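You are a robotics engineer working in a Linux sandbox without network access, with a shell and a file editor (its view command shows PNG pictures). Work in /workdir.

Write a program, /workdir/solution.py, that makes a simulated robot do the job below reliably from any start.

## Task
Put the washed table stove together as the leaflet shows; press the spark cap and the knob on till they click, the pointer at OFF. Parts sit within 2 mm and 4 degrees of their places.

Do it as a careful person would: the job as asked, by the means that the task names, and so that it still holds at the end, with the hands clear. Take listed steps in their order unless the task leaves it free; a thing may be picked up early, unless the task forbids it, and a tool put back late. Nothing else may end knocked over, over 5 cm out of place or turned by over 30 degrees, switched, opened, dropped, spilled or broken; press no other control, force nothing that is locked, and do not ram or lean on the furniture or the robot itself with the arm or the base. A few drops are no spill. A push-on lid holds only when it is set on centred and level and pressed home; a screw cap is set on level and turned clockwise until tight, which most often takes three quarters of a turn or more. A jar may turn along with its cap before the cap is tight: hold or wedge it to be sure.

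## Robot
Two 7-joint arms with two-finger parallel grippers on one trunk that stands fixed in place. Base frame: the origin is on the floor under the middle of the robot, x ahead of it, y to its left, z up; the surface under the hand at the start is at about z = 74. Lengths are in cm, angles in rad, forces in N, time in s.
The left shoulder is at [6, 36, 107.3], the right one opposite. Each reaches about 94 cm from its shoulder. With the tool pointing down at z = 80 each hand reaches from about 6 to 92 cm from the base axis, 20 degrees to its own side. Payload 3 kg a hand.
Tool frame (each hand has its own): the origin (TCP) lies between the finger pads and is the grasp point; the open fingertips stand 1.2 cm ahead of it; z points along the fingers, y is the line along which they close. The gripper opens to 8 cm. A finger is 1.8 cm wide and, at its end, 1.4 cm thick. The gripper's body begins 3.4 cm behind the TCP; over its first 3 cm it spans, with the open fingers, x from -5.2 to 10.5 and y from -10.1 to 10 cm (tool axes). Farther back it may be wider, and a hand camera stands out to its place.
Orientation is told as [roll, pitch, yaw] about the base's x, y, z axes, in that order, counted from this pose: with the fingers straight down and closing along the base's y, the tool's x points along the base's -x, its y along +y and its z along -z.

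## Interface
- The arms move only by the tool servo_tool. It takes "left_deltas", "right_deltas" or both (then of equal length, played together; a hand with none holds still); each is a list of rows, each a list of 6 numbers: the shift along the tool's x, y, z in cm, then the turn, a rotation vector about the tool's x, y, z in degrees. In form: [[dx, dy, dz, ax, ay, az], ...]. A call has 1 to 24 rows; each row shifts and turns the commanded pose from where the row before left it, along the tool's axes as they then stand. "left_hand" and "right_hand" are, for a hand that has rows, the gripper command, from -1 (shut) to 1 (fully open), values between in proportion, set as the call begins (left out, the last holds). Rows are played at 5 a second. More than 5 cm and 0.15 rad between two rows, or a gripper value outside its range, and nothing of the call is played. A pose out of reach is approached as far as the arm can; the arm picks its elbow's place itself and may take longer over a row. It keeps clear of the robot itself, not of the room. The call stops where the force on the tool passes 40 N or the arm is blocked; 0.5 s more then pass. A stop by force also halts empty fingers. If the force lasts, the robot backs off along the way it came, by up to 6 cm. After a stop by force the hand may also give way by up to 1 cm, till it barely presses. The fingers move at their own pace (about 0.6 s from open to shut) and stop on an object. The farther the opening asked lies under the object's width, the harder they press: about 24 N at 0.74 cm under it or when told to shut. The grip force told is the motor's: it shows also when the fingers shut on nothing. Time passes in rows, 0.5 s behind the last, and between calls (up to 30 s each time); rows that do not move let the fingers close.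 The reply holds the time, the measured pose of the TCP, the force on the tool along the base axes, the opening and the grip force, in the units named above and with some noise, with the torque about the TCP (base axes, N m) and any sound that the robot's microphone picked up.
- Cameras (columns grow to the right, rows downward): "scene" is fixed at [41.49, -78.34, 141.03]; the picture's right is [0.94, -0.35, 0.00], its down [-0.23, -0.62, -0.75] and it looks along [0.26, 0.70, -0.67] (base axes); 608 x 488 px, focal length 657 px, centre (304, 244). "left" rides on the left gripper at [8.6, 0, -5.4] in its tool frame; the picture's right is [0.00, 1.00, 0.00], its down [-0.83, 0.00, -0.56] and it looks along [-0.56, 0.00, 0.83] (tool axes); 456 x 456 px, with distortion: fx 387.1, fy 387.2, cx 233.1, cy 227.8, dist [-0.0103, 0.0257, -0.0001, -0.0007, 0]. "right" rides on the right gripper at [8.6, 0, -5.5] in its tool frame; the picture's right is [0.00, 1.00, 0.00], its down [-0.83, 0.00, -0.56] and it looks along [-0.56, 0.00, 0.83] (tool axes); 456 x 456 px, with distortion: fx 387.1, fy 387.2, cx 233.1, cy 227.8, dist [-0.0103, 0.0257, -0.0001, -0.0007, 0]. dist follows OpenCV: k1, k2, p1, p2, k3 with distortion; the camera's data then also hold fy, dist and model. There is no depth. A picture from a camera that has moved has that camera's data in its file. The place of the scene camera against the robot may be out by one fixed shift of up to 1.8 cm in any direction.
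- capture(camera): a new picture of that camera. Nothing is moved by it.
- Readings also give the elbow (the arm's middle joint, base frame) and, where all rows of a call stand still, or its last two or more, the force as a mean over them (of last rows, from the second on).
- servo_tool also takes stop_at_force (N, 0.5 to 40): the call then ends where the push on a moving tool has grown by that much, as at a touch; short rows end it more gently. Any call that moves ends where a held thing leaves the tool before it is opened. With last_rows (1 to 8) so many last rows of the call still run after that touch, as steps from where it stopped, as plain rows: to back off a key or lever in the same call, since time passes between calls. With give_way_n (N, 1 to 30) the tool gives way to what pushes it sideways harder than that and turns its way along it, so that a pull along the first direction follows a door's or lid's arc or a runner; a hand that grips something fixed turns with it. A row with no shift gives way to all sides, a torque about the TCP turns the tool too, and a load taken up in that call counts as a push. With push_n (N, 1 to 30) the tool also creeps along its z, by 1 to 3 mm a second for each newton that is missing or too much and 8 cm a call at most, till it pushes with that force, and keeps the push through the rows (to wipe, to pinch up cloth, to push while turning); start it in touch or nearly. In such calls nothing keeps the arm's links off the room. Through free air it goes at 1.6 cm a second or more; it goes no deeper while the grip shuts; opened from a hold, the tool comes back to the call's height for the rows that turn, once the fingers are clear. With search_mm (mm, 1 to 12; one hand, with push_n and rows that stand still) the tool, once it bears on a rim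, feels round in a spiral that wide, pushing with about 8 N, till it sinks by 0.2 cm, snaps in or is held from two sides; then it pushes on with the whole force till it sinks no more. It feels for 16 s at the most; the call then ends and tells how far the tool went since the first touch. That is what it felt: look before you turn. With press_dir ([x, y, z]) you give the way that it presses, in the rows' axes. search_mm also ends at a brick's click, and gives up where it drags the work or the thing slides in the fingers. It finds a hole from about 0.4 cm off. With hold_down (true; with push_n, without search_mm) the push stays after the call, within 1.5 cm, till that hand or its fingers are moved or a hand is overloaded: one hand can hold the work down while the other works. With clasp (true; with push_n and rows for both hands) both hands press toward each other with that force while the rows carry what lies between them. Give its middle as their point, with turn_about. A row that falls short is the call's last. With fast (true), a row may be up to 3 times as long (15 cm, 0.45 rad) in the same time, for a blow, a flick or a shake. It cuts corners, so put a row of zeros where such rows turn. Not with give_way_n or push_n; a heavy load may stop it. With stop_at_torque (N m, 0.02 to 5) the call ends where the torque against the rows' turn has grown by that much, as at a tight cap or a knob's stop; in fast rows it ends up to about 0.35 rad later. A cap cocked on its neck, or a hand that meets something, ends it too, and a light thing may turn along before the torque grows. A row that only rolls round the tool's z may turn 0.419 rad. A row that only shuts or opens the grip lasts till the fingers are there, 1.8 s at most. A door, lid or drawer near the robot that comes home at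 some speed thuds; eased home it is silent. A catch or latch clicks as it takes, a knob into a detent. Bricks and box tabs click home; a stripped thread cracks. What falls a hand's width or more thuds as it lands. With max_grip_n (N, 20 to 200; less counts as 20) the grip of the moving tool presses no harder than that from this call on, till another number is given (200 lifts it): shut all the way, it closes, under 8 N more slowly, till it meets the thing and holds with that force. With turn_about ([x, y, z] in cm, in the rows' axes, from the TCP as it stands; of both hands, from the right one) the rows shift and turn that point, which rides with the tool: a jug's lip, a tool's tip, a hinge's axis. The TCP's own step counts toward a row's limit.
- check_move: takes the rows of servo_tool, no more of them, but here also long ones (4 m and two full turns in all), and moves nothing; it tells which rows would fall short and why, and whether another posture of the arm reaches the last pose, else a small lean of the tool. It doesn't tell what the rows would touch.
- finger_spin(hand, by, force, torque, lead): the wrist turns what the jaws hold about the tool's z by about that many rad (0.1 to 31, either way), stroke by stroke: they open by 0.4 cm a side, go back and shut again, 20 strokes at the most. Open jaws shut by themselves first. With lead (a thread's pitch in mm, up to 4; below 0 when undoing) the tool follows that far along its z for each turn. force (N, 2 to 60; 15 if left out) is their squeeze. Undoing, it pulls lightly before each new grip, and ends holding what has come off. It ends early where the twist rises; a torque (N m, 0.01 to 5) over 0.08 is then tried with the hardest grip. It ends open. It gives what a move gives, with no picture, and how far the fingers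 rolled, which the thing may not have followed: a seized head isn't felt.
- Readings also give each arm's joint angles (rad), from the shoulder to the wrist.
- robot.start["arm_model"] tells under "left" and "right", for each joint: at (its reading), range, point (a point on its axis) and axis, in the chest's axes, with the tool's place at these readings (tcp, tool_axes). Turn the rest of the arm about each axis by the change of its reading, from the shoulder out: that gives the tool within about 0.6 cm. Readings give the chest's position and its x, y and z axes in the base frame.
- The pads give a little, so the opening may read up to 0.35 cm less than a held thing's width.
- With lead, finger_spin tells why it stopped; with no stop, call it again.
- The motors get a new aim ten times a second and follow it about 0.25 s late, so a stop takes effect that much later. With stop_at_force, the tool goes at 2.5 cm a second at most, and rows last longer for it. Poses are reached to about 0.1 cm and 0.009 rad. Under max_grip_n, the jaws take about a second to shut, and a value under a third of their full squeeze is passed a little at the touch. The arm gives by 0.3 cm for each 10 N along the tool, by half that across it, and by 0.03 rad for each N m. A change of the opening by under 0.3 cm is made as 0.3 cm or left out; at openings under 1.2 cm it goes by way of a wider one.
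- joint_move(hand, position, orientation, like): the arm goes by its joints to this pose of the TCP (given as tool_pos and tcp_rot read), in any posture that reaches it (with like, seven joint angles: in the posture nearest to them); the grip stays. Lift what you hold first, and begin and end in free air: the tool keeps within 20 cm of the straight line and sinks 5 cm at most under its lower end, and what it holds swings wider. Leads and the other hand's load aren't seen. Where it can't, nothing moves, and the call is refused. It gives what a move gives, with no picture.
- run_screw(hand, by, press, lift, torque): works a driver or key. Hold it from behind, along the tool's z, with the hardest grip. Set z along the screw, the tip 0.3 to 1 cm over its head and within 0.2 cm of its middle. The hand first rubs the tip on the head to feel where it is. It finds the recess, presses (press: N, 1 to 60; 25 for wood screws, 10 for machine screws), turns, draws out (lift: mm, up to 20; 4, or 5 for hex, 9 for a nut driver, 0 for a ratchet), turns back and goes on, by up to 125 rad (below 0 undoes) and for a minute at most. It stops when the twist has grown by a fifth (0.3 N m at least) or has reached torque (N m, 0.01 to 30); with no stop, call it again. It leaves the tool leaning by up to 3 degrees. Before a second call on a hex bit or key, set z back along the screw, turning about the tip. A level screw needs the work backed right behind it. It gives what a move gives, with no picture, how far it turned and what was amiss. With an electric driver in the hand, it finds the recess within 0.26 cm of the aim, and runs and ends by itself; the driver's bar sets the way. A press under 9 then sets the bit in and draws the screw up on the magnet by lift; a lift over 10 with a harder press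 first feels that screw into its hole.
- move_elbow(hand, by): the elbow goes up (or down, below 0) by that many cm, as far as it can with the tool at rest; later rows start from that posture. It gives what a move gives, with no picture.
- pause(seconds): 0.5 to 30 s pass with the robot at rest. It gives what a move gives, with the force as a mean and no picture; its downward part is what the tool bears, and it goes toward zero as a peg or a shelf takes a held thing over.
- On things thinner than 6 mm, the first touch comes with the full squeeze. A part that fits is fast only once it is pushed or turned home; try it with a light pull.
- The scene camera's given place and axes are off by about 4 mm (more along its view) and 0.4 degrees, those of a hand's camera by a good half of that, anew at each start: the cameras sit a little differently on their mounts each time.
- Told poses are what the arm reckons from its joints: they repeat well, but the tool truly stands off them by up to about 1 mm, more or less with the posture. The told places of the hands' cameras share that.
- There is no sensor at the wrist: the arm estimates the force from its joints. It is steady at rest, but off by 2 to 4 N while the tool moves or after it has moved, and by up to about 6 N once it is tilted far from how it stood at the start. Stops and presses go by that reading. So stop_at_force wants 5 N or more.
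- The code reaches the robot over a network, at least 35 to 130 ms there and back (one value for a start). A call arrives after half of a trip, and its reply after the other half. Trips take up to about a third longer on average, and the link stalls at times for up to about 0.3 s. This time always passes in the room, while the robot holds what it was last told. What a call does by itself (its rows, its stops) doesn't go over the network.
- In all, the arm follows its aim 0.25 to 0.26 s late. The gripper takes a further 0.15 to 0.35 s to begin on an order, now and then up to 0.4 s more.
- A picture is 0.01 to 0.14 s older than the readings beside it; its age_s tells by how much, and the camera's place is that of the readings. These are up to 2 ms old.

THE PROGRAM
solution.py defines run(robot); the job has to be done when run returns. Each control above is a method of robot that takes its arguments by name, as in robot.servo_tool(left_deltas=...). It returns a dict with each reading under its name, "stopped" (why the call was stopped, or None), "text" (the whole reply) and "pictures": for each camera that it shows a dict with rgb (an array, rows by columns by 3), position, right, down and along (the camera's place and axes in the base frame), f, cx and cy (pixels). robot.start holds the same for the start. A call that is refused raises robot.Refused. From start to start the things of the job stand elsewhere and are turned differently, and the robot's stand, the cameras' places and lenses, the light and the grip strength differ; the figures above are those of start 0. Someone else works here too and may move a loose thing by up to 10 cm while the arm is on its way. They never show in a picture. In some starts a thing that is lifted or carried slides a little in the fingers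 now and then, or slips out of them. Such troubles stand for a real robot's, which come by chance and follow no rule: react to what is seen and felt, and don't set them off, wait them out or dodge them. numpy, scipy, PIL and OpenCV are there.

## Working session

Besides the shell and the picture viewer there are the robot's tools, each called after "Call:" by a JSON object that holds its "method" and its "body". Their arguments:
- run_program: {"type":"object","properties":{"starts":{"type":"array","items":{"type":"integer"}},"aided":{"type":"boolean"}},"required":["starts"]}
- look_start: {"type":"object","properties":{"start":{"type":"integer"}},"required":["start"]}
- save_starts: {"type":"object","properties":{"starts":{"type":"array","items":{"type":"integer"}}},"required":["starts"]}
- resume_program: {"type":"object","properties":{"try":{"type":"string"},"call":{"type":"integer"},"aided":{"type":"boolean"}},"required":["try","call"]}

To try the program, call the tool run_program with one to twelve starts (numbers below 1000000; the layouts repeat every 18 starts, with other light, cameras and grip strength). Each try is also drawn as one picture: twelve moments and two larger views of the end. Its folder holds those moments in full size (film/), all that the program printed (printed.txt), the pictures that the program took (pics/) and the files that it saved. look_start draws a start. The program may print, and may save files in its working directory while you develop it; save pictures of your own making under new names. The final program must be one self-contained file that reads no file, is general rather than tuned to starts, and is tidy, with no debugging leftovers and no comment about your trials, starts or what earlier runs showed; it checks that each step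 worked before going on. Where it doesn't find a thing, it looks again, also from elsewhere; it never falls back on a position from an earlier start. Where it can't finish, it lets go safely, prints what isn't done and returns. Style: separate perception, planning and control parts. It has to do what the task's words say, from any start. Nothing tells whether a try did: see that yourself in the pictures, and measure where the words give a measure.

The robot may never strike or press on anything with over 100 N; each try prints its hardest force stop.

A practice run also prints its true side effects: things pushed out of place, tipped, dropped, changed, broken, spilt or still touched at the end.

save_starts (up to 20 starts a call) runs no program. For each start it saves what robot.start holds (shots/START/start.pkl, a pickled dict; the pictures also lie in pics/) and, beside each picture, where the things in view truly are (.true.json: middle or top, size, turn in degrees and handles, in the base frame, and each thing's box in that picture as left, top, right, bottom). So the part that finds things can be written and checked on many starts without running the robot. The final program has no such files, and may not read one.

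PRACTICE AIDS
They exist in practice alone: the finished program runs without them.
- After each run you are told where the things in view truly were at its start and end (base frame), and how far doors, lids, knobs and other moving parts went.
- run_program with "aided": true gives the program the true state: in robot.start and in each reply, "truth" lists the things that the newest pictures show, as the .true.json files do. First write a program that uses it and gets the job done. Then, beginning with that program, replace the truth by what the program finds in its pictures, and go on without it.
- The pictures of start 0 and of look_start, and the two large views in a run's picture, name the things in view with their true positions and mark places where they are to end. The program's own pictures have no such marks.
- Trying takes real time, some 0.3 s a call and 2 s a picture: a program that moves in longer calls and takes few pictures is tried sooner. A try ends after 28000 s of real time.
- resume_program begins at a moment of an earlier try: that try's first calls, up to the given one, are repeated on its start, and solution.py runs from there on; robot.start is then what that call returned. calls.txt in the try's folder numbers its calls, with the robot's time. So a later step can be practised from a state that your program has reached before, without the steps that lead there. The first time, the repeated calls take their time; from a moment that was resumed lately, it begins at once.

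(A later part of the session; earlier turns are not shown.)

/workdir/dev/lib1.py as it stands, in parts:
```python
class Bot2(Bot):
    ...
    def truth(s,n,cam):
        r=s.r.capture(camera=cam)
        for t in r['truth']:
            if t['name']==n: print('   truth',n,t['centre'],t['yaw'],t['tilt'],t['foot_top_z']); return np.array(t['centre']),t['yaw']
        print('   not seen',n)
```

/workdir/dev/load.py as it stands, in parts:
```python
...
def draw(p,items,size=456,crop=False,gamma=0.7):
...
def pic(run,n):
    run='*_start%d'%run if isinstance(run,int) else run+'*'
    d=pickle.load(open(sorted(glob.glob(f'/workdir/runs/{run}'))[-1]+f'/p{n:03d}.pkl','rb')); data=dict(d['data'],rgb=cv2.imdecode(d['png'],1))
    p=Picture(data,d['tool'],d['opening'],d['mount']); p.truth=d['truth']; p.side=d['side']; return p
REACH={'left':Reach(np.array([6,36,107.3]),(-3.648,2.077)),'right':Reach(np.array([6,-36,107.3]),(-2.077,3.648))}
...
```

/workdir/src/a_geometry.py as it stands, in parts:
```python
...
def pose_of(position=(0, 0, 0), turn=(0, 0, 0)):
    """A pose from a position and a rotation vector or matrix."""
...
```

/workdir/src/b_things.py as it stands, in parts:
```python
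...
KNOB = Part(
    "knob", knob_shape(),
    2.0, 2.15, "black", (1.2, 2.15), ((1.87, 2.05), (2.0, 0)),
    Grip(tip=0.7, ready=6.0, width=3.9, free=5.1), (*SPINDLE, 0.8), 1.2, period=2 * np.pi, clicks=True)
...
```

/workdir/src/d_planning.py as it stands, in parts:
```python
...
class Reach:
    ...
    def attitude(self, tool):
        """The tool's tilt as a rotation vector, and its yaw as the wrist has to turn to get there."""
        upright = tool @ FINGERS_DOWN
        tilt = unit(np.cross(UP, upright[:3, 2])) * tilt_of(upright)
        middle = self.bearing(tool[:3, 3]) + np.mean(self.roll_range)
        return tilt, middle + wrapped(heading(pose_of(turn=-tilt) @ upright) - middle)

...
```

Call:
{"method": "run_program", "body": {"starts": [36,47], "aided": true}}

```text
start 36: the program ran to its end; ended at 695 s after 362 calls; force stops 0; side effects: none; picture: runs/019_start36/film.png
truly, at the start (base frame, cm): blue spill dish middle [73.1, -25.1, 74.7], turned -96.0 degrees; burner body middle [57.6, -26.2, 75.4], turned -134.0 degrees; small brass crown middle [66.2, 13.8, 75.0], turned -85.0 degrees; small flame disc middle [60.0, 11.3, 74.6], turned 5.0 degrees; large brass crown middle [60.5, -39.5, 74.7], turned 108.0 degrees; black flame ring middle [58.9, 28.3, 74.5], turned -32.0 degrees; pan support middle [80.3, 24.2, 77.0], turned 87.0 degrees; chrome bezel middle [77.0, -38.7, 74.3], turned -82.0 degrees; stove knob middle [83.7, -39.4, 75.1], turned 99.0 degrees; red spark cap middle [52.5, 1.2, 74.8], turned 92.0 degrees; table stove middle [68.5, -4.0, 77.5], turned -90.0 degrees; steel katori bowl middle [47.8, -58.5, 75.4], turned 90.0 degrees
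truly, at the end (base frame, cm): blue spill dish middle [71.0, -4.0, 79.7], turned -95.0 degrees; large brass crown middle [71.1, -4.0, 81.4], turned 147.0 degrees; black flame ring middle [71.0, -4.0, 82.1], turned -31.0 degrees; pan support middle [71.0, -4.0, 82.0], turned 90.0 degrees; chrome bezel middle [59.2, -9.2, 79.3], turned -52.0 degrees; red spark cap middle [59.0, 1.8, 80.1], turned 47.0 degrees; steel katori bowl middle [47.8, -58.5, 75.4], turned 90.0 degrees; press handle middle [59.8, 44.3, 74.8], turned -180.0 degrees; steel katori bowl middle [47.8, -69.5, 75.4], turned 90.0 degrees; coconut cham-cham middle [61.8, -62.2, 75.5], turned -180.0 degrees; sweets plate middle [61.8, -65.0, 74.8], turned 90.0 degrees; coconut cham-cham middle [61.8, -67.7, 75.5], turned -180.0 degrees
The stove is put together.

start 47: the program ran to its end; ended at 726 s after 357 calls; force stops 0; side effects: none; picture: runs/019_start47/film.png
truly, at the start (base frame, cm): blue spill dish middle [73.8, -14.5, 74.7], turned -86.0 degrees; burner body middle [58.8, -12.0, 75.4], turned 128.0 degrees; small brass crown middle [65.2, 30.3, 75.0], turned 155.0 degrees; small flame disc middle [52.6, 21.6, 74.6], turned -14.0 degrees; large brass crown middle [61.1, -28.4, 74.7], turned 86.0 degrees; black flame ring middle [59.8, 40.4, 74.5], turned -20.0 degrees; pan support middle [78.9, 31.4, 77.0], turned 84.0 degrees; chrome bezel middle [76.7, -32.4, 74.3], turned -36.0 degrees; stove knob middle [93.6, -28.5, 75.1], turned -112.0 degrees; red spark cap middle [60.7, 22.4, 74.8], turned 148.0 degrees; table stove middle [68.5, 6.0, 77.5], turned -90.0 degrees; stove leaflet middle [90.5, -0.7, 88.7], turned -91.0 degrees; press handle middle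 [59.8, 54.3, 74.8], turned -180.0 degrees
truly, at the end (base frame, cm): blue spill dish middle [70.9, 6.0, 79.7], turned -69.0 degrees; burner body middle [71.0, 6.1, 80.5], turned 166.0 degrees; small brass crown middle [71.0, 6.1, 82.0], turned 157.0 degrees; small flame disc middle [71.0, 6.1, 83.0], turned 2.0 degrees; large brass crown middle [71.0, 6.1, 81.4], turned 89.0 degrees; black flame ring middle [71.0, 6.0, 82.1], turned -56.0 degrees; pan support middle [71.1, 6.0, 82.0], turned 0.0 degrees; chrome bezel middle [59.2, 0.7, 79.3], turned -6.0 degrees; stove knob middle [93.6, -28.4, 75.1], turned -113.0 degrees; red spark cap middle [59.0, 11.8, 80.1], turned -167.0 degrees
Stopped: the knob does not go home
Stopped: the right hand finds no free way back
Not done: knob (not fitted)
```

```bash
cd /workdir; cut -c1-230 runs/019_start36/notes.txt; echo ------; tail -n 50 runs/019_start47/notes.txt | cut -c1-230
```

```text
[30s c15 p6] calibrated left [70.964 -3.875 79.031] [0.001 0.001 0.   ] 0.814 [-0.055  0.08   0.329] [-0.002 -0.005  0.002] 5
[69s c34 p13] calibrated right [71.013 -3.943 79.05 ] [ 0.001 -0.001  0.003] 0.786 [-0.041 -0.048 -0.498] [-0.006  0.003  0.   ] 5
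[80s c39 p15] leaflet [ 84.619 -11.79   74.07 ] 0.003 0.61
[80s c39 p15] faults spill dish {'not fitted'}
[101s c51 p20] spotted spark cap [52.502  1.142 74.05 ]
[101s c51 p20] faults spill dish {'not fitted'}
[101s c51 p20] plan spill dish right (array([0., 0., 0.]), np.float64(2.220446049250313e-16))
[116s c55 p21] standing spill dish [ 73.053 -25.065  74.069] 0.0 0.873 191
[123s c59 p21] grip spill dish [-0.043 -0.015  0.001] 0.26
[124s c61 p22] held spill dish [-0.011  6.415  1.846] [0.001 0.    0.   ] 0.783 94 slid [-0.038  6.419  1.878] [ 0.003 -0.002 -0.   ] 0.796
[128s c63 p23] held spill dish [-0.002  6.416  1.875] [ 0.005 -0.002 -0.   ] 0.797 95 slid [-0.042  6.427  1.907] [ 0.004 -0.004 -0.   ] 0.821
[128s c63 p23] stove [-0.05  -0.023 -0.003] -0.0 0.759 101
[132s c66 p23] set spill dish True [0.027 0.019 0.056] [ 0.    -0.    -0.005]
[136s c69 p24] stove [-0.046 -0.018  0.001] -0.0 0.796 312
[136s c69 p24] seated spill dish [-0.009  0.    -0.002] -0.0 0.793 173 anyhow [ 0.012  0.001 -0.032] 0.003 0.804
[136s c69 p24] faults spill dish set()
[136s c69 p24] faults burner body {'not fitted'}
[136s c69 p24] plan burner body right (array([0., 0., 0.]), np.float64(1.1102230246251565e-16))
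[144s c73 p25] standing burner body [ 57.625 -26.156  74.028] 0.0 0.831 435
[150s c77 p25] grip burner body [-0.035 -0.024 -0.028] 2.49
[151s c79 p26] held burner body [-0.009 -0.008  3.375] [ 0.001 -0.002 -0.   ] 0.824 265 slid [-0.009 -0.009  3.375] [ 0.001 -0.002 -0.   ] 0.824
[155s c81 p27] held burner body [-0.003 -0.008  3.369] [-0. -0.  0.] 0.822 265 slid [-0.003 -0.008  3.368] [-0. -0.  0.] 0.823
[155s c81 p27] stove [-0.023 -0.002  0.017] 0.0 0.783 291
[163s c87 p27] set burner body True [ 0.032 -0.008 -0.016] [0.004 0.001 0.004]
[167s c90 p28] stove [-0.015 -0.02   0.014] 0.0 0.784 253
[167s c90 p28] seated burner body [ 0.052  0.029 -0.005] 0.0 0.831 444 anyhow [ 0.067  0.032 -0.022] 0.002 0.835
[167s c90 p28] faults burner body set()
[167s c90 p28] faults small crown {'not fitted'}
[167s c90 p28] plan small crown left (array([0., 0., 0.]), np.float64(-1.8325957145940461))
[192s c96 p29] standing small crown [66.176 13.865 73.996] 0.0 0.813 155
[199s c100 p29] grip small crown [-0.116  0.045  0.014] 3.21
[200s c102 p30] held small crown [-0.002  0.055  2.051] [ 0.001  0.001 -0.   ] 0.812 112 slid [0.014 0.057 2.042] [-0.     0.002 -0.   ] 0.814
[205s c104 p31] held small crown [0.028 0.056 2.042] [ 0.001  0.004 -0.   ] 0.786 112 slid [0.047 0.056 2.032] [ 0.001  0.006 -0.   ] 0.784
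[205s c104 p31] stove [-0.007  0.014  0.018] -0.0 0.832 290
[215s c112 p31] set small crown True [-0.012  0.037 -0.042] [ 0.003 -0.    -0.002]
[219s c115 p32] stove [-0.008  0.006  0.012] -0.0 0.846 294
[219s c115 p32] seated small crown [ 0.     0.028 -0.005] 0.0 0.77 154 anyhow [ 0.09   0.032 -0.106] 0.006 0.807
[219s c115 p32] faults small crown set()
[219s c115 p32] faults flame disc {'not fitted'}
[219s c115 p32] plan flame disc right (array([0., 0., 0.]), np.float64(1.8325957145940457))
[246s c122 p33] standing flame disc [60.048 11.282 74.048] 0.0 0.678 66
[253s c126 p33] grip flame disc [-0.028  0.018  0.022] 3.66
[254s c128 p34] held flame disc [0.039 0.    1.527] [ 0.003  0.002 -0.   ] 0.82 46 slid [ 0.008 -0.     1.549] [ 0.003 -0.003 -0.   ] 0.829
[259s c130 p35] held flame disc [0.041 0.007 1.527] [-0.002 -0.002  0.   ] 0.846 46 slid [0.043 0.008 1.526] [-0.003 -0.002 -0.   ] 0.85
[259s c130 p35] stove [-0.002 -0.023  0.014] 0.0 0.819 303
[268s c137 p35] set flame disc True [ 0.006  0.048 -0.02 ] [-0.001 -0.002  0.001]
[272s c140 p36] stove [-0.043 -0.011  0.019] 0.0 0.812 301
[272s c140 p36] seated flame disc [ 0.031  0.037 -0.   ] -0.0 0.852 65 anyhow [ 0.076  0.037 -0.042] 0.012 0.855
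[272s c140 p36] faults flame disc set()
[272s c140 p36] faults large crown {'not fitted'}
[272s c140 p36] plan large crown right (array([0., 0., 0.]), np.float64(1.1102230246251565e-16))
[282s c144 p37] standing large crown [ 60.53  -39.461  74.028] 0.0 0.791 222
[293s c148 p37] grip large crown [-0.05   0.061 -0.018] 2.85
[294s c150 p38] held large crown [-0.021 -0.027  2.178] [0.002 0.001 0.   ] 0.866 158 slid [-0.021 -0.028  2.177] [0.002 0.001 0.   ] 0.867
[299s c152 p39] held large crown [-0.019 -0.023  2.176] [-0.     0.001 -0.   ] 0.802 158 slid [-0.018 -0.022  2.175] [-0.001  0.001  0.   ] 0.805
[299s c152 p39] stove [-0.027 -0.02   0.014] 0.0 0.811 222
[303s c155 p39] set large crown True [-0.028 -0.008  0.   ] [ 0.003 -0.005 -0.001]
[306s c158 p40] stove [-0.002 -0.024  0.011] 0.0 0.771 301
[306s c158 p40] seated large crown [-0.286 -0.245 -0.002] -0.0 0.264 205 anyhow [0.011 0.894 0.272] 0.09 0.854
[306s c158 p40] faults large crown {'perched'}
[319s c165 p40]   reply right [71.03 -2.86 83.83] [0.0, 0.3, 0.5] 5.65 stopped in row 8 (right hand): the force on the tool changed by as much as was asked; the commanded pose now lies on the row's line, as far along as the tool g
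[321s c167 p40] eased large crown [-0.012 -0.994 -0.   ] [ 0.007 -0.962 -0.056]
[322s c169 p41] stove [ 0.023 -0.013  0.025] 0.0 0.782 299
[322s c169 p41] seated large crown [ 0.05  -0.076  0.005] -0.0 0.789 204 anyhow [ 0.052 -0.069 -0.003] 0.008 0.792
[322s c169 p41] faults large crown set()
[322s c169 p41] faults flame ring {'not fitted'}
[322s c169 p41] plan flame ring left (array([0., 0., 0.]), np.float64(-3.3306690738754696e-16))
[347s c175 p42] standing flame ring [58.865 28.401 73.94 ] 0.0 0.847 217
[357s c179 p42] grip flame ring [ 0.025 -0.041 -0.04 ] 1.81
[358s c181 p43] held flame ring [0.014 0.054 1.834] [-0.002  0.003 -0.   ] 0.885 143 slid [0.01  0.053 1.827] [-0.001 -0.     0.   ] 0.897
[363s c183 p44] held flame ring [0.015 0.055 1.831] [ 0.    -0.001  0.   ] 0.866 143 slid [0.015 0.055 1.83 ] [ 0.    -0.001 -0.   ] 0.867
[363s c183 p44] stove [0.01  0.021 0.005] 0.0 0.875 188
[371s c189 p44] set flame ring True [ 0.015  0.013 -0.067] [0.003 0.002 0.001]
[374s c192 p45] stove [-0.023  0.036  0.024] 0.0 0.843 306
[374s c192 p45] seated flame ring [ 0.075 -0.123 -0.01 ] 0.0 0.673 215 anyhow [ 0.066 -0.134 -0.027] 0.009 0.682
[374s c192 p45] seated flame disc [0.042 0.167 0.001] 0.0 0.65 66 anyhow [0.026 0.16  0.03 ] 0.007 0.654
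[374s c192 p45] faults flame ring {'off centre'}
[388s c199 p45]   reply left [71.08 -4.   83.88] [1.1, -0.2, 1.2] 5.26 stopped in row 10 (left hand): the force on the tool changed by as much as was asked; the commanded pose now lies on the row's line, as far along as the tool g
[390s c201 p45] eased flame ring [-0.075  0.123 -0.   ] [-0.027  0.083 -0.041]
[391s c203 p46] stove [0.041 0.017 0.01 ] -0.0 0.842 272
[391s c203 p46] seated flame ring [ 0.029 -0.072 -0.013] 0.0 0.688 208 anyhow [ 0.028 -0.087 -0.058] 0.005 0.762
[391s c203 p46] seated flame disc [0.071 0.186 0.001] 0.0 0.727 66 anyhow [0.073 0.187 0.008] 0.004 0.725
[391s c203 p46] faults flame ring set()
[391s c203 p46] faults flame disc {'off centre'}
[404s c210 p46]   reply left [71.07 -3.67 84.81] [0.7, 0.4, 0.7] 0.0 stopped in row 10 (left hand): the force on the tool changed by as much as was asked; the commanded pose now lies on the row's line, as far along as the tool go 
[408s c215 p46] eased flame disc [-0.071 -0.186 -0.   ] [-0.061 -0.215 -0.083]
[409s c217 p47] stove [-0.011  0.015  0.02 ] 0.0 0.843 306
[409s c217 p47] seated flame ring [ 0.03  -0.046 -0.01 ] 0.0 0.657 210 anyhow [ 0.037 -0.049 -0.043] 0.005 0.717
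[409s c217 p47] seated flame disc [-0.074 -0.062  0.001] 0.0 0.667 65 anyhow [-0.07  -0.064  0.009] 0.006 0.674
[409s c217 p47] faults flame disc set()
[409s c217 p47] faults pan support {'not fitted'}
[409s c217 p47] plan pan support left (array([0., 0., 0.]), np.float64(-0.8448362730666366))
[418s c221 p48] standing pan support [80.282 24.328 73.97 ] 1.51 0.759 447
[429s c225 p48] grip pan support [-0.022 -0.018 -0.14 ] 3.46
[430s c227 p49] held pan support [0.017 0.039 5.936] [-0.001  0.004 -0.003] 0.809 187 slid [0.018 0.04  5.932] [-0.001  0.004 -0.003] 0.809
[436s c230 p50] held pan support [0.019 0.04  5.934] [0.    0.001 0.001] 0.814 187 slid [0.019 0.04  5.934] [0.    0.001 0.001] 0.813
[436s c230 p50] stove [0.032 0.022 0.003] 0.0 0.871 198
[444s c236 p50] set pan support True [-0.001  0.013  0.031] [0.001 0.002 0.002]
[447s c239 p51] stove [ 0.008  0.002 -0.001] 0.001 0.563 101
[447s c239 p51] seated pan support [ 0.014 -0.004 -0.02 ] -0.005 0.75 424 anyhow [ 0.02  -0.002 -0.034] 0.005 0.751
[447s c239 p51] faults pan support set()
[447s c239 p51] faults bezel {'not fitted'}
[447s c239 p51] plan bezel right (array([0., 0., 0.]), np.float64(-1.1102230246251565e-16))
[473s c245 p52] standing bezel [ 77.056 -38.662  74.081] 0.0 0.697 169
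[479s c249 p52] grip bezel [-0.056 -0.048  0.029] 5.03
[480s c251 p53] held bezel [-0.043 -0.004  1.347] [ 0.    -0.002  0.   ] 0.665 131 slid [ 0.004 -0.004  1.312] [-0.     0.004 -0.   ] 0.681
[485s c253 p54] held bezel [-0.031 -0.001  1.335] [ 0.001 -0.001 -0.   ] 0.752 130 slid [-0.019 -0.001  1.326] [ 0.001  0.    -0.   ] 0.755
[485s c253 p54] stove [-0.035  0.019  0.001] 0.0 0.662 119
[495s c260 p54]   reply right [59.18 -9.19 80.45] [0.5, 0.6, 0.4] 5.03 stopped in row 4 (right hand): the force on the tool changed by as much as was asked; the commanded pose now lies on the row's line, as far along as the tool g
[495s c260 p54] set bezel True [ 0.013 -0.005  0.084] [-0.001 -0.001  0.003]
[498s c263 p55] stove [-0.025 -0.002 -0.001] -0.0 0.643 203
[498s c263 p55] seated bezel [0.055 0.019 0.006] -0.0 0.773 158 anyhow [0.022 0.001 0.064] 0.002 0.803
[498s c263 p55] faults bezel set()
[498s c263 p55] faults spark cap {'not fitted'}
[498s c263 p55] plan spark cap left (array([ 0.  , -0.12,  0.  ]), np.float64(4.440892098500626e-16))
[523s c269 p56] standing spark cap [52.506  1.306 74.05 ] 0.0 0.742 93
[529s c273 p56] grip spark cap [-0.056  0.014  0.011] 2.1
[530s c275 p57] held spark cap [0.24  0.043 1.915] [ 0.002  0.005 -0.   ] 0.901 58 slid [0.241 0.043 1.915] [0.003 0.005 0.   ] 0.901
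[533s c277 p58] held spark cap [0.214 0.055 1.927] [-0.006 -0.003 -0.   ] 0.808 58 slid [0.185 0.063 1.951] [-0.011 -0.003 -0.   ] 0.821
[533s c277 p58] stove [ 0.029  0.02  -0.009] -0.0 0.693 228
[541s c283 p58]   reply left [58.96  1.87 81.94] [1.3, 0.0, 0.2] 2.1 stopped in row 4 (left hand): the force on the tool changed by as much as was asked; the commanded pose now lies on the row's line, as far along as the tool got 
[541s c283 p58] set spark cap False [ 0.009 -0.044  0.561] [ 0.003  0.001 -0.003]
[544s c286 p59] held spark cap [0.208 0.059 1.933] [-0.001  0.007  0.   ] 0.873 58 slid [0.198 0.059 1.941] [-0.002  0.007  0.   ] 0.875
[544s c286 p59] stove [ 0.043  0.027 -0.015] -0.0 0.674 232
[552s c292 p59] set spark cap True [ 0.021 -0.033  0.042] [ 0.002 -0.002 -0.002]
[555s c295 p60] stove [ 0.013  0.04  -0.015] 0.002 0.679 148
[555s c295 p60] seated spark cap [ 0.119 -0.114  0.   ] 0.0 0.839 96 anyhow [ 0.118 -0.116 -0.005] 0.004 0.843
[555s c295 p60] faults spark cap {'not clicked'}
[566s c302 p60]   reply left [59.08  1.86 82.09] [-6.6, 4.7, 22.5] 0.0  ['heard: snap']
[566s c302 p60] push 22 [-0.007  0.054 -0.059] True
[567s c304 p61] stove [ 0.008  0.048 -0.022] 0.0 0.66 166
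[567s c304 p61] seated spark cap [ 0.029 -0.023 -0.003] -0.0 0.743 100 anyhow [ 0.119 -0.073 -0.156] 0.005 0.83
[567s c304 p61] faults spark cap set()
[567s c304 p61] faults knob {'not fitted'}
[567s c304 p61] plan knob right (array([0., 0., 0.]), np.float64(0.41306544530188316))
[591s c310 p62] standing knob [ 84.894 -40.403  74.05 ] -2.446 0.036 129
[591s c310 p62] faults knob {'not fitted'}
[596s c313 p63] spotted knob [ 89.027 -41.651  74.05 ]
[596s c313 p63] faults knob {'not fitted'}
[596s c313 p63] draw knob right (array([-0.225, -0.39 ,  0.   ]), np.float64(2.6179938779914944))
[614s c317 p64] standing knob [ 88.975 -41.648  74.063] 0.231 0.658 106
[620s c321 p64]   reply right [ 86.91 -45.78  77.7 ] [-0.8, 3.0, 0.0] 8.0 stopped in row 10 (right hand): the force on the tool changed by as much as was asked; the commanded pose now lies on the row's line, as far along as the to
[628s c326 p64] faults knob {'not fitted'}
[628s c326 p64] plan knob right (array([0., 0., 0.]), np.float64(-0.031048853611107652))
[637s c330 p65] standing knob [ 80.975 -41.768  74.059] 0.227 0.813 109
[643s c334 p65] grip knob [-0.015 -0.062 -0.029] 3.83
[644s c336 p66] held knob [0.003 0.006 1.836] [ 0.002 -0.001 -0.002] 0.844 77 slid [0.037 0.006 1.815] [ 0.002  0.002 -0.001] 0.851
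[651s c339 p67] held knob [0.029 0.006 1.824] [0.001 0.001 0.006] 0.733 77 slid [0.045 0.011 1.809] [0.    0.002 0.006] 0.738
[651s c339 p67] stove [ 0.028  0.016 -0.01 ] -0.001 0.61 147
[658s c344 p67] set knob True [0.004 0.007 0.036] [ 0.002 -0.001  0.003]
[661s c347 p68] stove [0.025 0.022 0.003] 0.0 0.643 40
[661s c347 p68] seated knob [-0.007  0.019  0.004] 3.128 0.671 109 anyhow [0.05  0.011 0.116] 0.008 0.708
[661s c347 p68] faults knob {'not clicked'}
[674s c353 p68]   reply right [59.16 -9.17 83.32] [0.6, 1.1, 0.9] 0.0 stopped in row 2 (right hand): the force on the tool changed by as much as was asked; the commanded pose now lies on the row's line, as far along as the tool go
[676s c354 p68] push 22 [-0.028  0.043  0.095] False
[678s c355 p68]   reply right [59.14 -9.12 83.2 ] [-12.0, -3.0, 30.3] 0.0  ['heard: snap']
[678s c355 p68] push 30 [-0.078  0.043  0.015] True
[680s c357 p69] stove [-0.043 -0.007 -0.008] -0.0 0.702 23
[680s c357 p69] seated knob [-0.013  0.033 -0.   ] 3.134 0.811 129 anyhow [-0.009  0.023 -0.004] 0.008 0.824
[680s c357 p69] faults knob set()
[685s c360 p70] stove [-0.03  -0.02   0.003] 0.001 0.508 153
[685s c360 p70] seated pan support [ 0.006  0.004 -0.017] -0.003 0.695 590 anyhow [ 0.026  0.009 -0.057] 0.003 0.698
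[685s c360 p70] seated flame ring [ 0.038 -0.055 -0.005] -0.0 0.635 190 anyhow [ 0.055 -0.05  -0.05 ] 0.003 0.64
[685s c360 p70] seated flame disc [-0.071 -0.066  0.   ] 0.0 0.544 66 anyhow [-0.029 -0.048 -0.043] 0.004 0.558
[685s c360 p70] faults spill dish set()
[685s c360 p70] faults burner body set()
[685s c360 p70] faults small crown set()
[685s c360 p70] faults flame disc set()
[685s c360 p70] faults large crown set()
[685s c360 p70] faults flame ring set()
[685s c360 p70] faults pan support set()
[685s c360 p70] faults bezel set()
[685s c360 p70] faults spark cap set()
[685s c360 p70] faults knob set()
------
[513s c263 p56] faults spark cap {'not clicked'}
[521s c269 p56]   reply left [59.12 11.71 82.25] [-1.0, 2.2, 3.3] 0.0 stopped in row 2 (left hand): the force on the tool changed by as much as was asked; the commanded pose now lies on the row's line, as far along as the tool got
[523s c270 p56]   reply left [59.12 11.72 82.15] [-7.5, 5.6, 21.0] 0.0  ['heard: snap']
[523s c270 p56] push 22 [-0.005 -0.009  0.002] True
[525s c272 p57] stove [0.002 0.027 0.001] -0.0 0.63 187
[525s c272 p57] seated spark cap [ 0.002 -0.02  -0.003] -0.0 0.67 100 anyhow [ 0.148 -0.097 -0.251] 0.002 0.804
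[525s c272 p57] faults spark cap set()
[525s c272 p57] faults knob {'not fitted'}
[525s c272 p57] draw knob right (array([-0., -1.,  0.]), np.float64(3.141592653589793))
[554s c279 p58] standing knob [ 93.624 -28.785  74.178] 2.606 0.444 72
[554s c279 p58] faults knob {'not fitted'}
[554s c279 p58] draw knob right (array([-0., -1.,  0.]), np.float64(3.141592653589793))
[563s c282 p59] standing knob [ 93.589 -28.357  74.206] 3.083 0.542 69
[563s c282 p59] faults knob {'not fitted'}
[563s c282 p59] draw knob right (array([-0., -1.,  0.]), np.float64(3.141592653589793))
[574s c285 p60] standing knob [ 93.569 -28.591  74.225] 2.767 0.63 80
[574s c285 p60] faults knob {'not fitted'}
[574s c285 p60] draw knob right (array([-0., -1.,  0.]), np.float64(3.141592653589793))
[584s c288 p61] standing knob [ 93.562 -28.594  74.23 ] 2.773 0.573 66
[596s c297 p61] faults knob {'not fitted'}
[596s c297 p61] plan knob right (array([ 0.049, -0.11 ,  0.   ]), np.float64(0.41665676998157586))
[609s c302 p62] standing knob [ 86.665 -28.63   74.229] -2.248 0.051 129
[609s c302 p62] spotted knob [ 93.373 -28.568  74.176]
[609s c302 p62] faults knob {'not fitted'}
[609s c302 p62] draw knob right (array([-0., -1.,  0.]), np.float64(3.141592653589793))
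[625s c307 p63] standing knob [ 93.647 -28.593  74.194] 2.859 0.586 68
[625s c307 p63] faults knob {'not fitted'}
[625s c307 p63] draw knob right (array([-0., -1.,  0.]), np.float64(3.141592653589793))
[634s c310 p64] standing knob [ 93.654 -28.594  74.209] 2.761 0.574 62
[640s c314 p64]   reply right [ 93.14 -33.08  77.62] [-0.6, 3.4, 7.6] 8.0 stopped in row 10 (right hand): the force on the tool changed by as much as was asked; the commanded pose now lies on the row's line, as far along as the to
[648s c320 p64] faults knob {'not fitted'}
[648s c320 p64] plan knob right (array([ 0.047, -0.11 ,  0.   ]), np.float64(0.40447014300645723))
[658s c324 p65] standing knob [ 86.706 -28.649  74.208] -2.256 0.055 129
[658s c324 p65] spotted knob [ 93.725 -28.482  74.176]
[658s c324 p65] faults knob {'not fitted'}
[658s c324 p65] draw knob right (array([-0., -1.,  0.]), np.float64(3.1415926535897936))
[674s c329 p66] standing knob [ 93.449 -28.909  74.185] 2.423 0.405 73
[674s c329 p66] faults knob {'not fitted'}
[674s c329 p66] draw knob right (array([-0., -1.,  0.]), np.float64(3.1415926535897936))
[680s c332 p67] standing knob [ 93.663 -28.349  74.217] 2.096 0.597 60
[680s c332 p67] faults knob {'not fitted'}
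[680s c332 p67] draw knob right (array([-0., -1.,  0.]), np.float64(3.141592653589793))
[690s c335 p68] standing knob [ 93.643 -28.395  74.234] 2.882 0.554 80
[690s c335 p68] faults knob {'not fitted'}
[690s c335 p68] draw knob right (array([-0., -1.,  0.]), np.float64(3.141592653589793))
[698s c338 p69] standing knob [ 93.668 -28.421  74.244] 2.888 0.515 79
[719s c350 p69] route failed right True [ 59.94 -39.26 101.56] [ 38.    -45.009 102.   ]
[721s c352 p69] route failed right True [ 58.83 -39.46 102.05] [ 38.    -45.009 102.   ]
[723s c354 p69] route failed right True [ 57.93 -39.49 103.32] [ 38.    -45.009 102.   ]
[725s c356 p69] route failed right True [ 57.49 -39.53 104.32] [ 38.    -45.009 102.   ]
```

View /workdir/runs/019_start36/film.png

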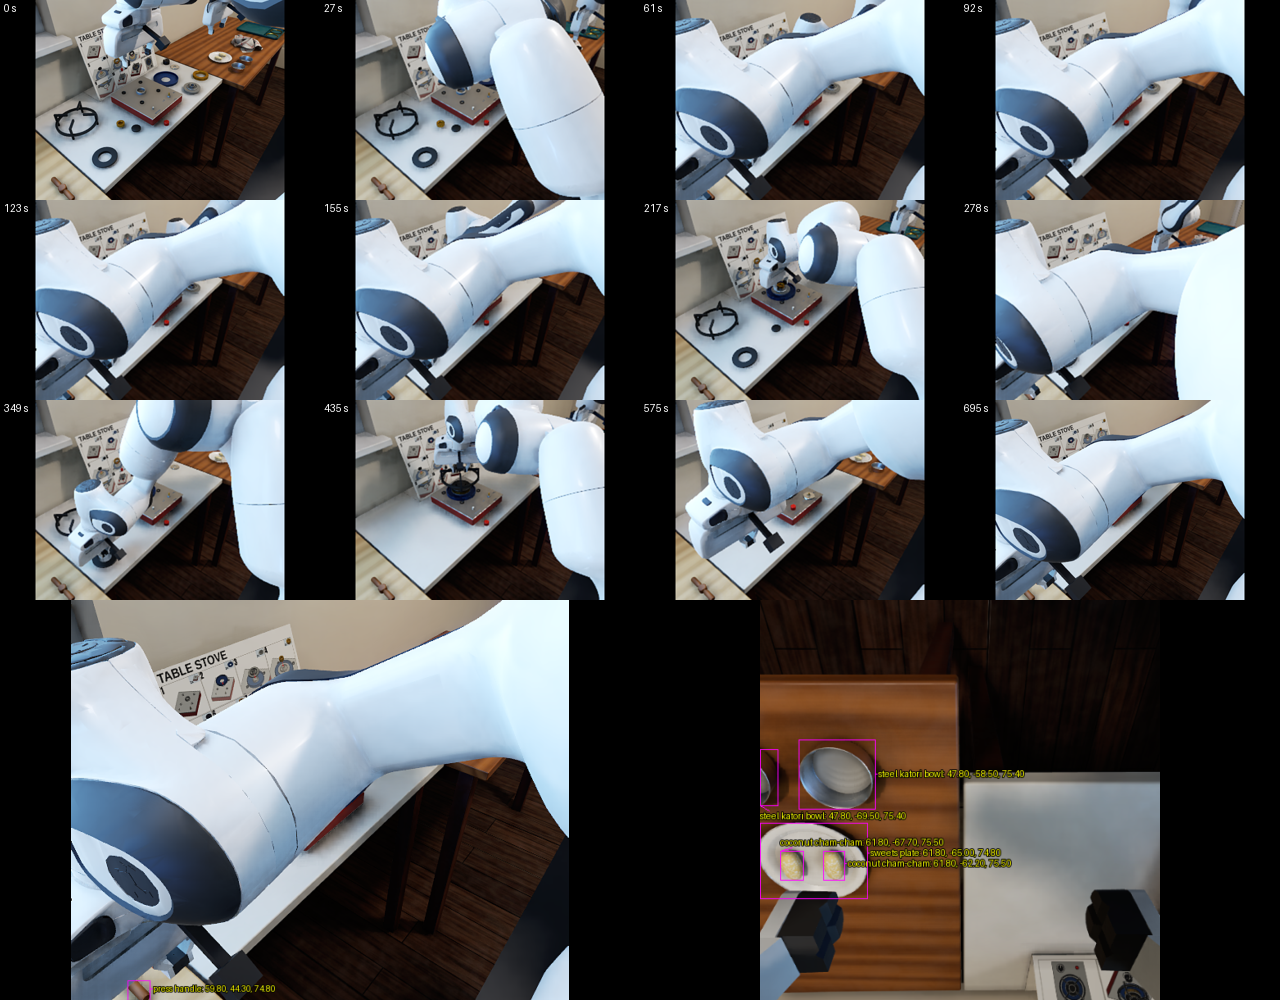

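```bash
cd /workdir/dev && cat mont.py && cat > v3.py <<'E'
from load import *
log=pickle.load(open('/workdir/runs/019_start47/log.pkl','rb'))
for e in log:
    if 285<=e['call']<=322 or e['call']>=338:
        R=REACH[e['side']]; tl,yw=R.attitude(e['pose'])
        k=e['truth'].get('stove knob')
        print(e['call'],round(e['t']),e['side'][0],e['pose'][:3,3],np.round(np.degrees(tl)),round(np.degrees(yw)),e['force'],e['joints'],k and k['centre'])
ims=[]
for n in (58,59,61,64):
    p=pic('019_start47',n); t=p.truth['stove knob']; pose=pose_of((*t['centre'][:2],74.1),(0,0,np.radians(t['yaw']-90)))
    ims.append(draw(p,[(KNOB.shape,pose)]))
cv2.imwrite('m1.png',np.vstack([np.hstack(ims[:2]),np.hstack(ims[2:])]))
E
python3 v3.py
```

```text
import sys,cv2,numpy as np
def mont(ims,cols,out=None,scale=1):
    ims=[cv2.imread(i) if isinstance(i,str) else i for i in ims]
    if scale!=1: ims=[cv2.resize(i,None,fx=scale,fy=scale,interpolation=cv2.INTER_CUBIC if scale>1 else cv2.INTER_AREA) for i in ims]
    h=max(i.shape[0] for i in ims); w=max(i.shape[1] for i in ims); rows=-(-len(ims)//cols)
    W=np.zeros((rows*h,cols*w,3),np.uint8)
    for k,i in enumerate(ims): W[k//cols*h:k//cols*h+i.shape[0],k%cols*w:k%cols*w+i.shape[1]]=i
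    if out: cv2.imwrite(out,W)
    return W
if __name__=='__main__':
    mont(sys.argv[4:],int(sys.argv[2]),sys.argv[1],float(sys.argv[3]))
286 577 r [ 86.09 -40.08  80.01] [ -0. -57.   0.] 180 [-1.8, 2.5, 4.8] [-0.593, 1.234, 0.667, 1.225, -2.602, 0.18, -1.229] [93.6, -28.5, 75.1]
287 584 r [ 93.06 -33.09  79.91] [ -0. -57.   0.] 180 [0.0, 1.9, 6.8] [-0.253, 1.44, 0.419, 0.761, -1.817, 0.075, -1.778] [93.6, -28.5, 75.1]
289 585 r [ 93.01 -33.24  79.  ] [ -0. -57.   0.] 180 [0.6, 2.7, 7.1] [-0.248, 1.471, 0.419, 0.73, -1.81, 0.068, -1.791] [93.6, -28.5, 75.1]
290 586 r [ 93.07 -33.15  78.43] [ -0. -58.   0.] 180 [0.5, 2.6, 7.4] [-0.237, 1.501, 0.415, 0.688, -1.826, 0.058, -1.773] [93.6, -28.5, 75.1]
291 586 r [ 93.05 -33.19  78.2 ] [  0. -58.   0.] 180 [-0.1, 2.5, 6.4] [-0.237, 1.511, 0.417, 0.675, -1.819, 0.058, -1.782] [93.6, -28.5, 75.1]
292 589 r [ 93.16 -33.21  77.61] [  0. -58.   0.] 180 [-1.0, 2.0, 10.8] [-0.232, 1.552, 0.435, 0.63, -1.789, 0.051, -1.831] [93.6, -28.5, 75.1]
293 590 r [ 93.11 -33.21  77.59] [  0. -58.   0.] 180 [-0.9, 2.6, 11.0] [-0.232, 1.553, 0.431, 0.628, -1.794, 0.047, -1.819] [93.6, -28.5, 75.1]
294 594 r [ 84.98 -33.15  77.15] [  0. -58.   0.] 180 [0.7, 1.8, 4.5] [-0.372, 1.161, 0.485, 1.274, -2.728, 0.262, -0.859] [93.7, -28.4, 75.1]
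295 595 r [ 85.19 -33.29  77.21] [  0. -58.   0.] 180 [1.1, 1.9, 4.1] [-0.368, 1.164, 0.482, 1.262, -2.721, 0.253, -0.864] [93.7, -28.4, 75.1]
296 595 r [ 85.07 -33.21  77.18] [ -0. -58.   0.] 180 [0.7, 1.6, 5.3] [-0.37, 1.161, 0.483, 1.269, -2.724, 0.258, -0.862] [93.7, -28.4, 75.1]
297 596 r [ 85.1  -33.14  80.03] [  0. -58.   0.] 180 [-0.4, 1.1, 4.8] [-0.363, 1.093, 0.464, 1.307, -2.67, 0.237, -0.876] [93.7, -28.4, 75.1]
298 599 r [ 85.1  -33.15  80.01] [  0. -58.   0.] 180 [-0.3, 1.2, 4.7] [-0.365, 1.093, 0.464, 1.307, -2.672, 0.237, -0.874] [93.7, -28.4, 75.1]
299 604 r [ 79.34 -29.    80.  ] [  3. -12.   0.] 41 [-0.8, 2.1, 3.3] [-0.438, 1.009, 0.646, 1.513, -0.808, 0.672, -0.195] [93.7, -28.4, 75.1]
300 605 r [ 78.62 -28.48  80.06] [ 3. -6.  0.] 24 [-0.4, 1.0, 1.4] [-0.394, 1.0, 0.623, 1.471, -0.686, 0.78, 0.037] [93.7, -28.4, 75.1]
301 609 r [ 85.57 -28.41  79.66] [ 3. -6.  0.] 24 [-0.3, 1.2, 1.9] [-0.243, 1.248, 0.62, 0.965, -0.651, 0.99, -0.099] [93.7, -28.4, 75.1]
303 612 r [ 85.58 -28.43  79.71] [ 3. -6.  0.] 24 [-0.3, 1.0, 2.1] [-0.243, 1.246, 0.62, 0.967, -0.653, 0.988, -0.099] [93.7, -28.4, 75.1]
304 618 r [ 80.12 -32.22  79.91] [  0. -48.   0.] 151 [-0.4, 3.1, 5.4] [-0.365, 0.962, 0.4, 1.51, -2.327, 0.173, -0.627] [93.7, -28.4, 75.1]
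305 619 r [ 78.83 -33.06  79.87] [ -0. -57.   0.] 180 [-0.7, 4.0, 5.9] [-0.398, 0.908, 0.457, 1.634, -2.834, 0.361, -0.649] [93.7, -28.4, 75.1]
306 625 r [ 92.78 -33.01  79.67] [ -0. -57.   0.] 180 [0.5, 3.7, 4.6] [-0.141, 1.408, 0.141, 0.749, -1.639, -0.021, -1.688] [93.7, -28.4, 75.1]
308 628 r [ 86.07 -39.98  79.79] [ -0. -57.   0.] 180 [-0.6, 2.8, 6.0] [-0.442, 1.164, 0.469, 1.168, -2.735, 0.11, -0.894] [93.7, -28.4, 75.1]
309 634 r [ 93.02 -33.06  79.66] [  0. -57.   0.] 180 [-1.1, 2.7, 4.9] [-0.099, 1.419, 0.042, 0.74, -1.463, -0.056, -1.772] [93.7, -28.4, 75.1]
311 635 r [ 93.25 -33.24  79.03] [ -0. -57.   0.] 180 [-1.2, 4.9, 5.2] [-0.106, 1.454, 0.063, 0.702, -1.436, -0.047, -1.806] [93.7, -28.4, 75.1]
312 636 r [ 93.12 -33.13  78.49] [  0. -57.   0.] 180 [-1.9, 3.7, 7.5] [-0.103, 1.477, 0.051, 0.672, -1.445, -0.058, -1.794] [93.7, -28.4, 75.1]
313 637 r [ 93.13 -33.1   78.14] [  0. -57.   0.] 180 [-0.8, 3.1, 7.7] [-0.105, 1.491, 0.058, 0.661, -1.435, -0.054, -1.812] [93.7, -28.4, 75.1]
314 640 r [ 93.14 -33.08  77.62] [  0. -57.   0.] 180 [-0.6, 3.4, 7.6] [-0.108, 1.513, 0.073, 0.639, -1.414, -0.052, -1.843] [93.7, -28.4, 75.1]
315 641 r [ 93.13 -33.17  77.6 ] [  0. -58.   0.] 180 [-1.0, 3.8, 8.8] [-0.11, 1.517, 0.073, 0.635, -1.412, -0.056, -1.843] [93.7, -28.4, 75.1]
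316 645 r [ 85.07 -33.1   77.53] [  0. -58.   0.] 180 [-0.2, 3.2, 5.8] [-0.175, 1.1, 0.239, 1.229, -2.817, 0.188, -0.534] [93.6, -28.4, 75.1]
317 646 r [ 85.17 -33.14  77.54] [ -0. -58.   0.] 180 [0.5, 3.6, 6.0] [-0.194, 1.105, 0.262, 1.225, -2.801, 0.19, -0.574] [93.6, -28.4, 75.1]
318 646 r [ 85.12 -33.28  77.53] [  0. -58.   0.] 180 [0.9, 2.9, 4.4] [-0.197, 1.105, 0.264, 1.229, -2.806, 0.19, -0.571] [93.6, -28.4, 75.1]
319 647 r [ 85.09 -33.14  77.54] [  0. -57.   0.] 180 [1.3, 3.1, 4.6] [-0.194, 1.103, 0.262, 1.232, -2.803, 0.192, -0.572] [93.6, -28.4, 75.1]
320 648 r [ 85.16 -33.1   80.32] [ -0. -58.   0.] 180 [0.5, 2.7, 5.6] [-0.204, 1.045, 0.267, 1.267, -2.749, 0.171, -0.621] [93.6, -28.4, 75.1]
321 651 r [ 85.16 -33.13  80.32] [ -0. -58.   0.] 180 [0.1, 2.5, 5.3] [-0.206, 1.045, 0.267, 1.267, -2.749, 0.171, -0.62] [93.6, -28.4, 75.1]
322 656 r [ 85.39 -29.59  80.5 ] [  2. -17.   0.] 57 [-0.6, 2.6, 2.7] [-0.215, 1.059, 0.4, 1.281, -0.541, 0.59, -0.642] [93.6, -28.4, 75.1]
339 700 r [ 93.14 -33.14  78.95] [  0. -58.   0.] 180 [-0.5, 1.3, 4.4] [-0.099, 1.459, 0.042, 0.688, -1.466, -0.059, -1.763] [93.6, -28.4, 75.1]
340 700 r [ 93.14 -32.88  78.48] [ -0. -57.   0.] 179 [-0.5, 1.3, 5.5] [-0.099, 1.468, 0.058, 0.686, -1.447, -0.044, -1.787] [93.6, -28.4, 75.1]
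341 701 r [ 93.15 -32.88  78.23] [ -0. -57.   0.] 180 [-0.2, 1.4, 6.5] [-0.101, 1.48, 0.063, 0.674, -1.438, -0.044, -1.801] [93.6, -28.4, 75.1]
342 704 r [ 93.19 -32.92  77.61] [ -0. -57.   0.] 179 [-1.3, 1.6, 8.2] [-0.108, 1.515, 0.084, 0.639, -1.415, -0.042, -1.841] [93.6, -28.4, 75.1]
343 705 r [ 93.22 -32.91  77.59] [  0. -58.   0.] 179 [-1.2, 1.8, 9.7] [-0.11, 1.52, 0.087, 0.632, -1.408, -0.044, -1.848] [93.6, -28.4, 75.1]
344 709 r [ 85.04 -32.87  77.06] [ -0. -57.   0.] 180 [-1.6, 2.9, 6.4] [-0.178, 1.108, 0.244, 1.225, -2.787, 0.192, -0.56] [93.6, -28.4, 75.1]
345 710 r [ 85.17 -32.95  77.1 ] [ -0. -57.   0.] 180 [-1.6, 3.1, 5.4] [-0.176, 1.114, 0.243, 1.215, -2.784, 0.185, -0.564] [93.6, -28.4, 75.1]
346 710 r [ 85.24 -32.86  77.08] [ -0. -57.   0.] 180 [-1.8, 2.9, 4.7] [-0.173, 1.115, 0.239, 1.211, -2.78, 0.185, -0.565] [93.6, -28.4, 75.1]
347 711 r [ 85.27 -32.98  77.1 ] [ -0. -57.   0.] 180 [-0.6, 2.7, 5.5] [-0.176, 1.117, 0.241, 1.208, -2.784, 0.182, -0.565] [93.6, -28.4, 75.1]
348 712 r [ 85.22 -32.89  79.89] [ -0. -57.   0.] 180 [0.2, 3.2, 6.7] [-0.166, 1.051, 0.222, 1.25, -2.745, 0.159, -0.576] [93.6, -28.4, 75.1]
349 718 r [ 64.5  -38.19 101.77] [ -0. -32.   0.] 101 [1.4, 0.8, 4.7] [0.55, 0.375, -0.799, 1.82, -2.484, -0.564, 0.766] [93.6, -28.4, 75.1]
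350 719 r [ 59.94 -39.26 101.56] [ -0. -28.   0.] 84 [0.3, 2.5, 3.8] [0.29, 0.236, -0.447, 1.895, -2.855, -0.564, 1.34] [93.6, -28.4, 75.1]
351 720 r [ 59.64 -39.31 102.17] [ -0. -28.   0.] 84 [-0.6, 2.5, 2.5] [0.3, 0.222, -0.456, 1.897, -2.869, -0.574, 1.353] [93.6, -28.4, 75.1]
352 721 r [ 58.83 -39.46 102.05] [ -0. -27.   0.] 82 [-1.8, 2.5, 2.5] [0.312, 0.202, -0.471, 1.925, -2.871, -0.571, 1.395] [93.6, -28.4, 75.1]
353 722 r [ 58.19 -39.47 103.38] [ -1. -28.   0.] 81 [-0.3, 3.8, 3.5] [0.424, 0.168, -0.585, 1.946, -2.876, -0.576, 1.405] [93.6, -28.4, 75.1]
354 723 r [ 57.93 -39.49 103.32] [ -0. -28.   0.] 81 [-0.4, 3.7, 3.3] [0.424, 0.159, -0.585, 1.96, -2.875, -0.569, 1.41] [93.6, -28.4, 75.1]
355 724 r [ 57.63 -39.53 104.31] [ -0. -30.   0.] 81 [0.2, 2.3, 4.0] [0.513, 0.133, -0.677, 1.974, -2.871, -0.567, 1.405] [93.6, -28.4, 75.1]
356 725 r [ 57.49 -39.53 104.32] [ -1. -30.   0.] 80 [0.4, 2.3, 3.5] [0.545, 0.129, -0.707, 1.977, -2.876, -0.565, 1.417] [93.6, -28.4, 75.1]
357 726 r [ 57.39 -39.51 104.49] [ -1. -29.   0.] 80 [0.0, 2.2, 2.9] [0.572, 0.126, -0.735, 1.979, -2.876, -0.569, 1.419] [93.6, -28.4, 75.1]
```

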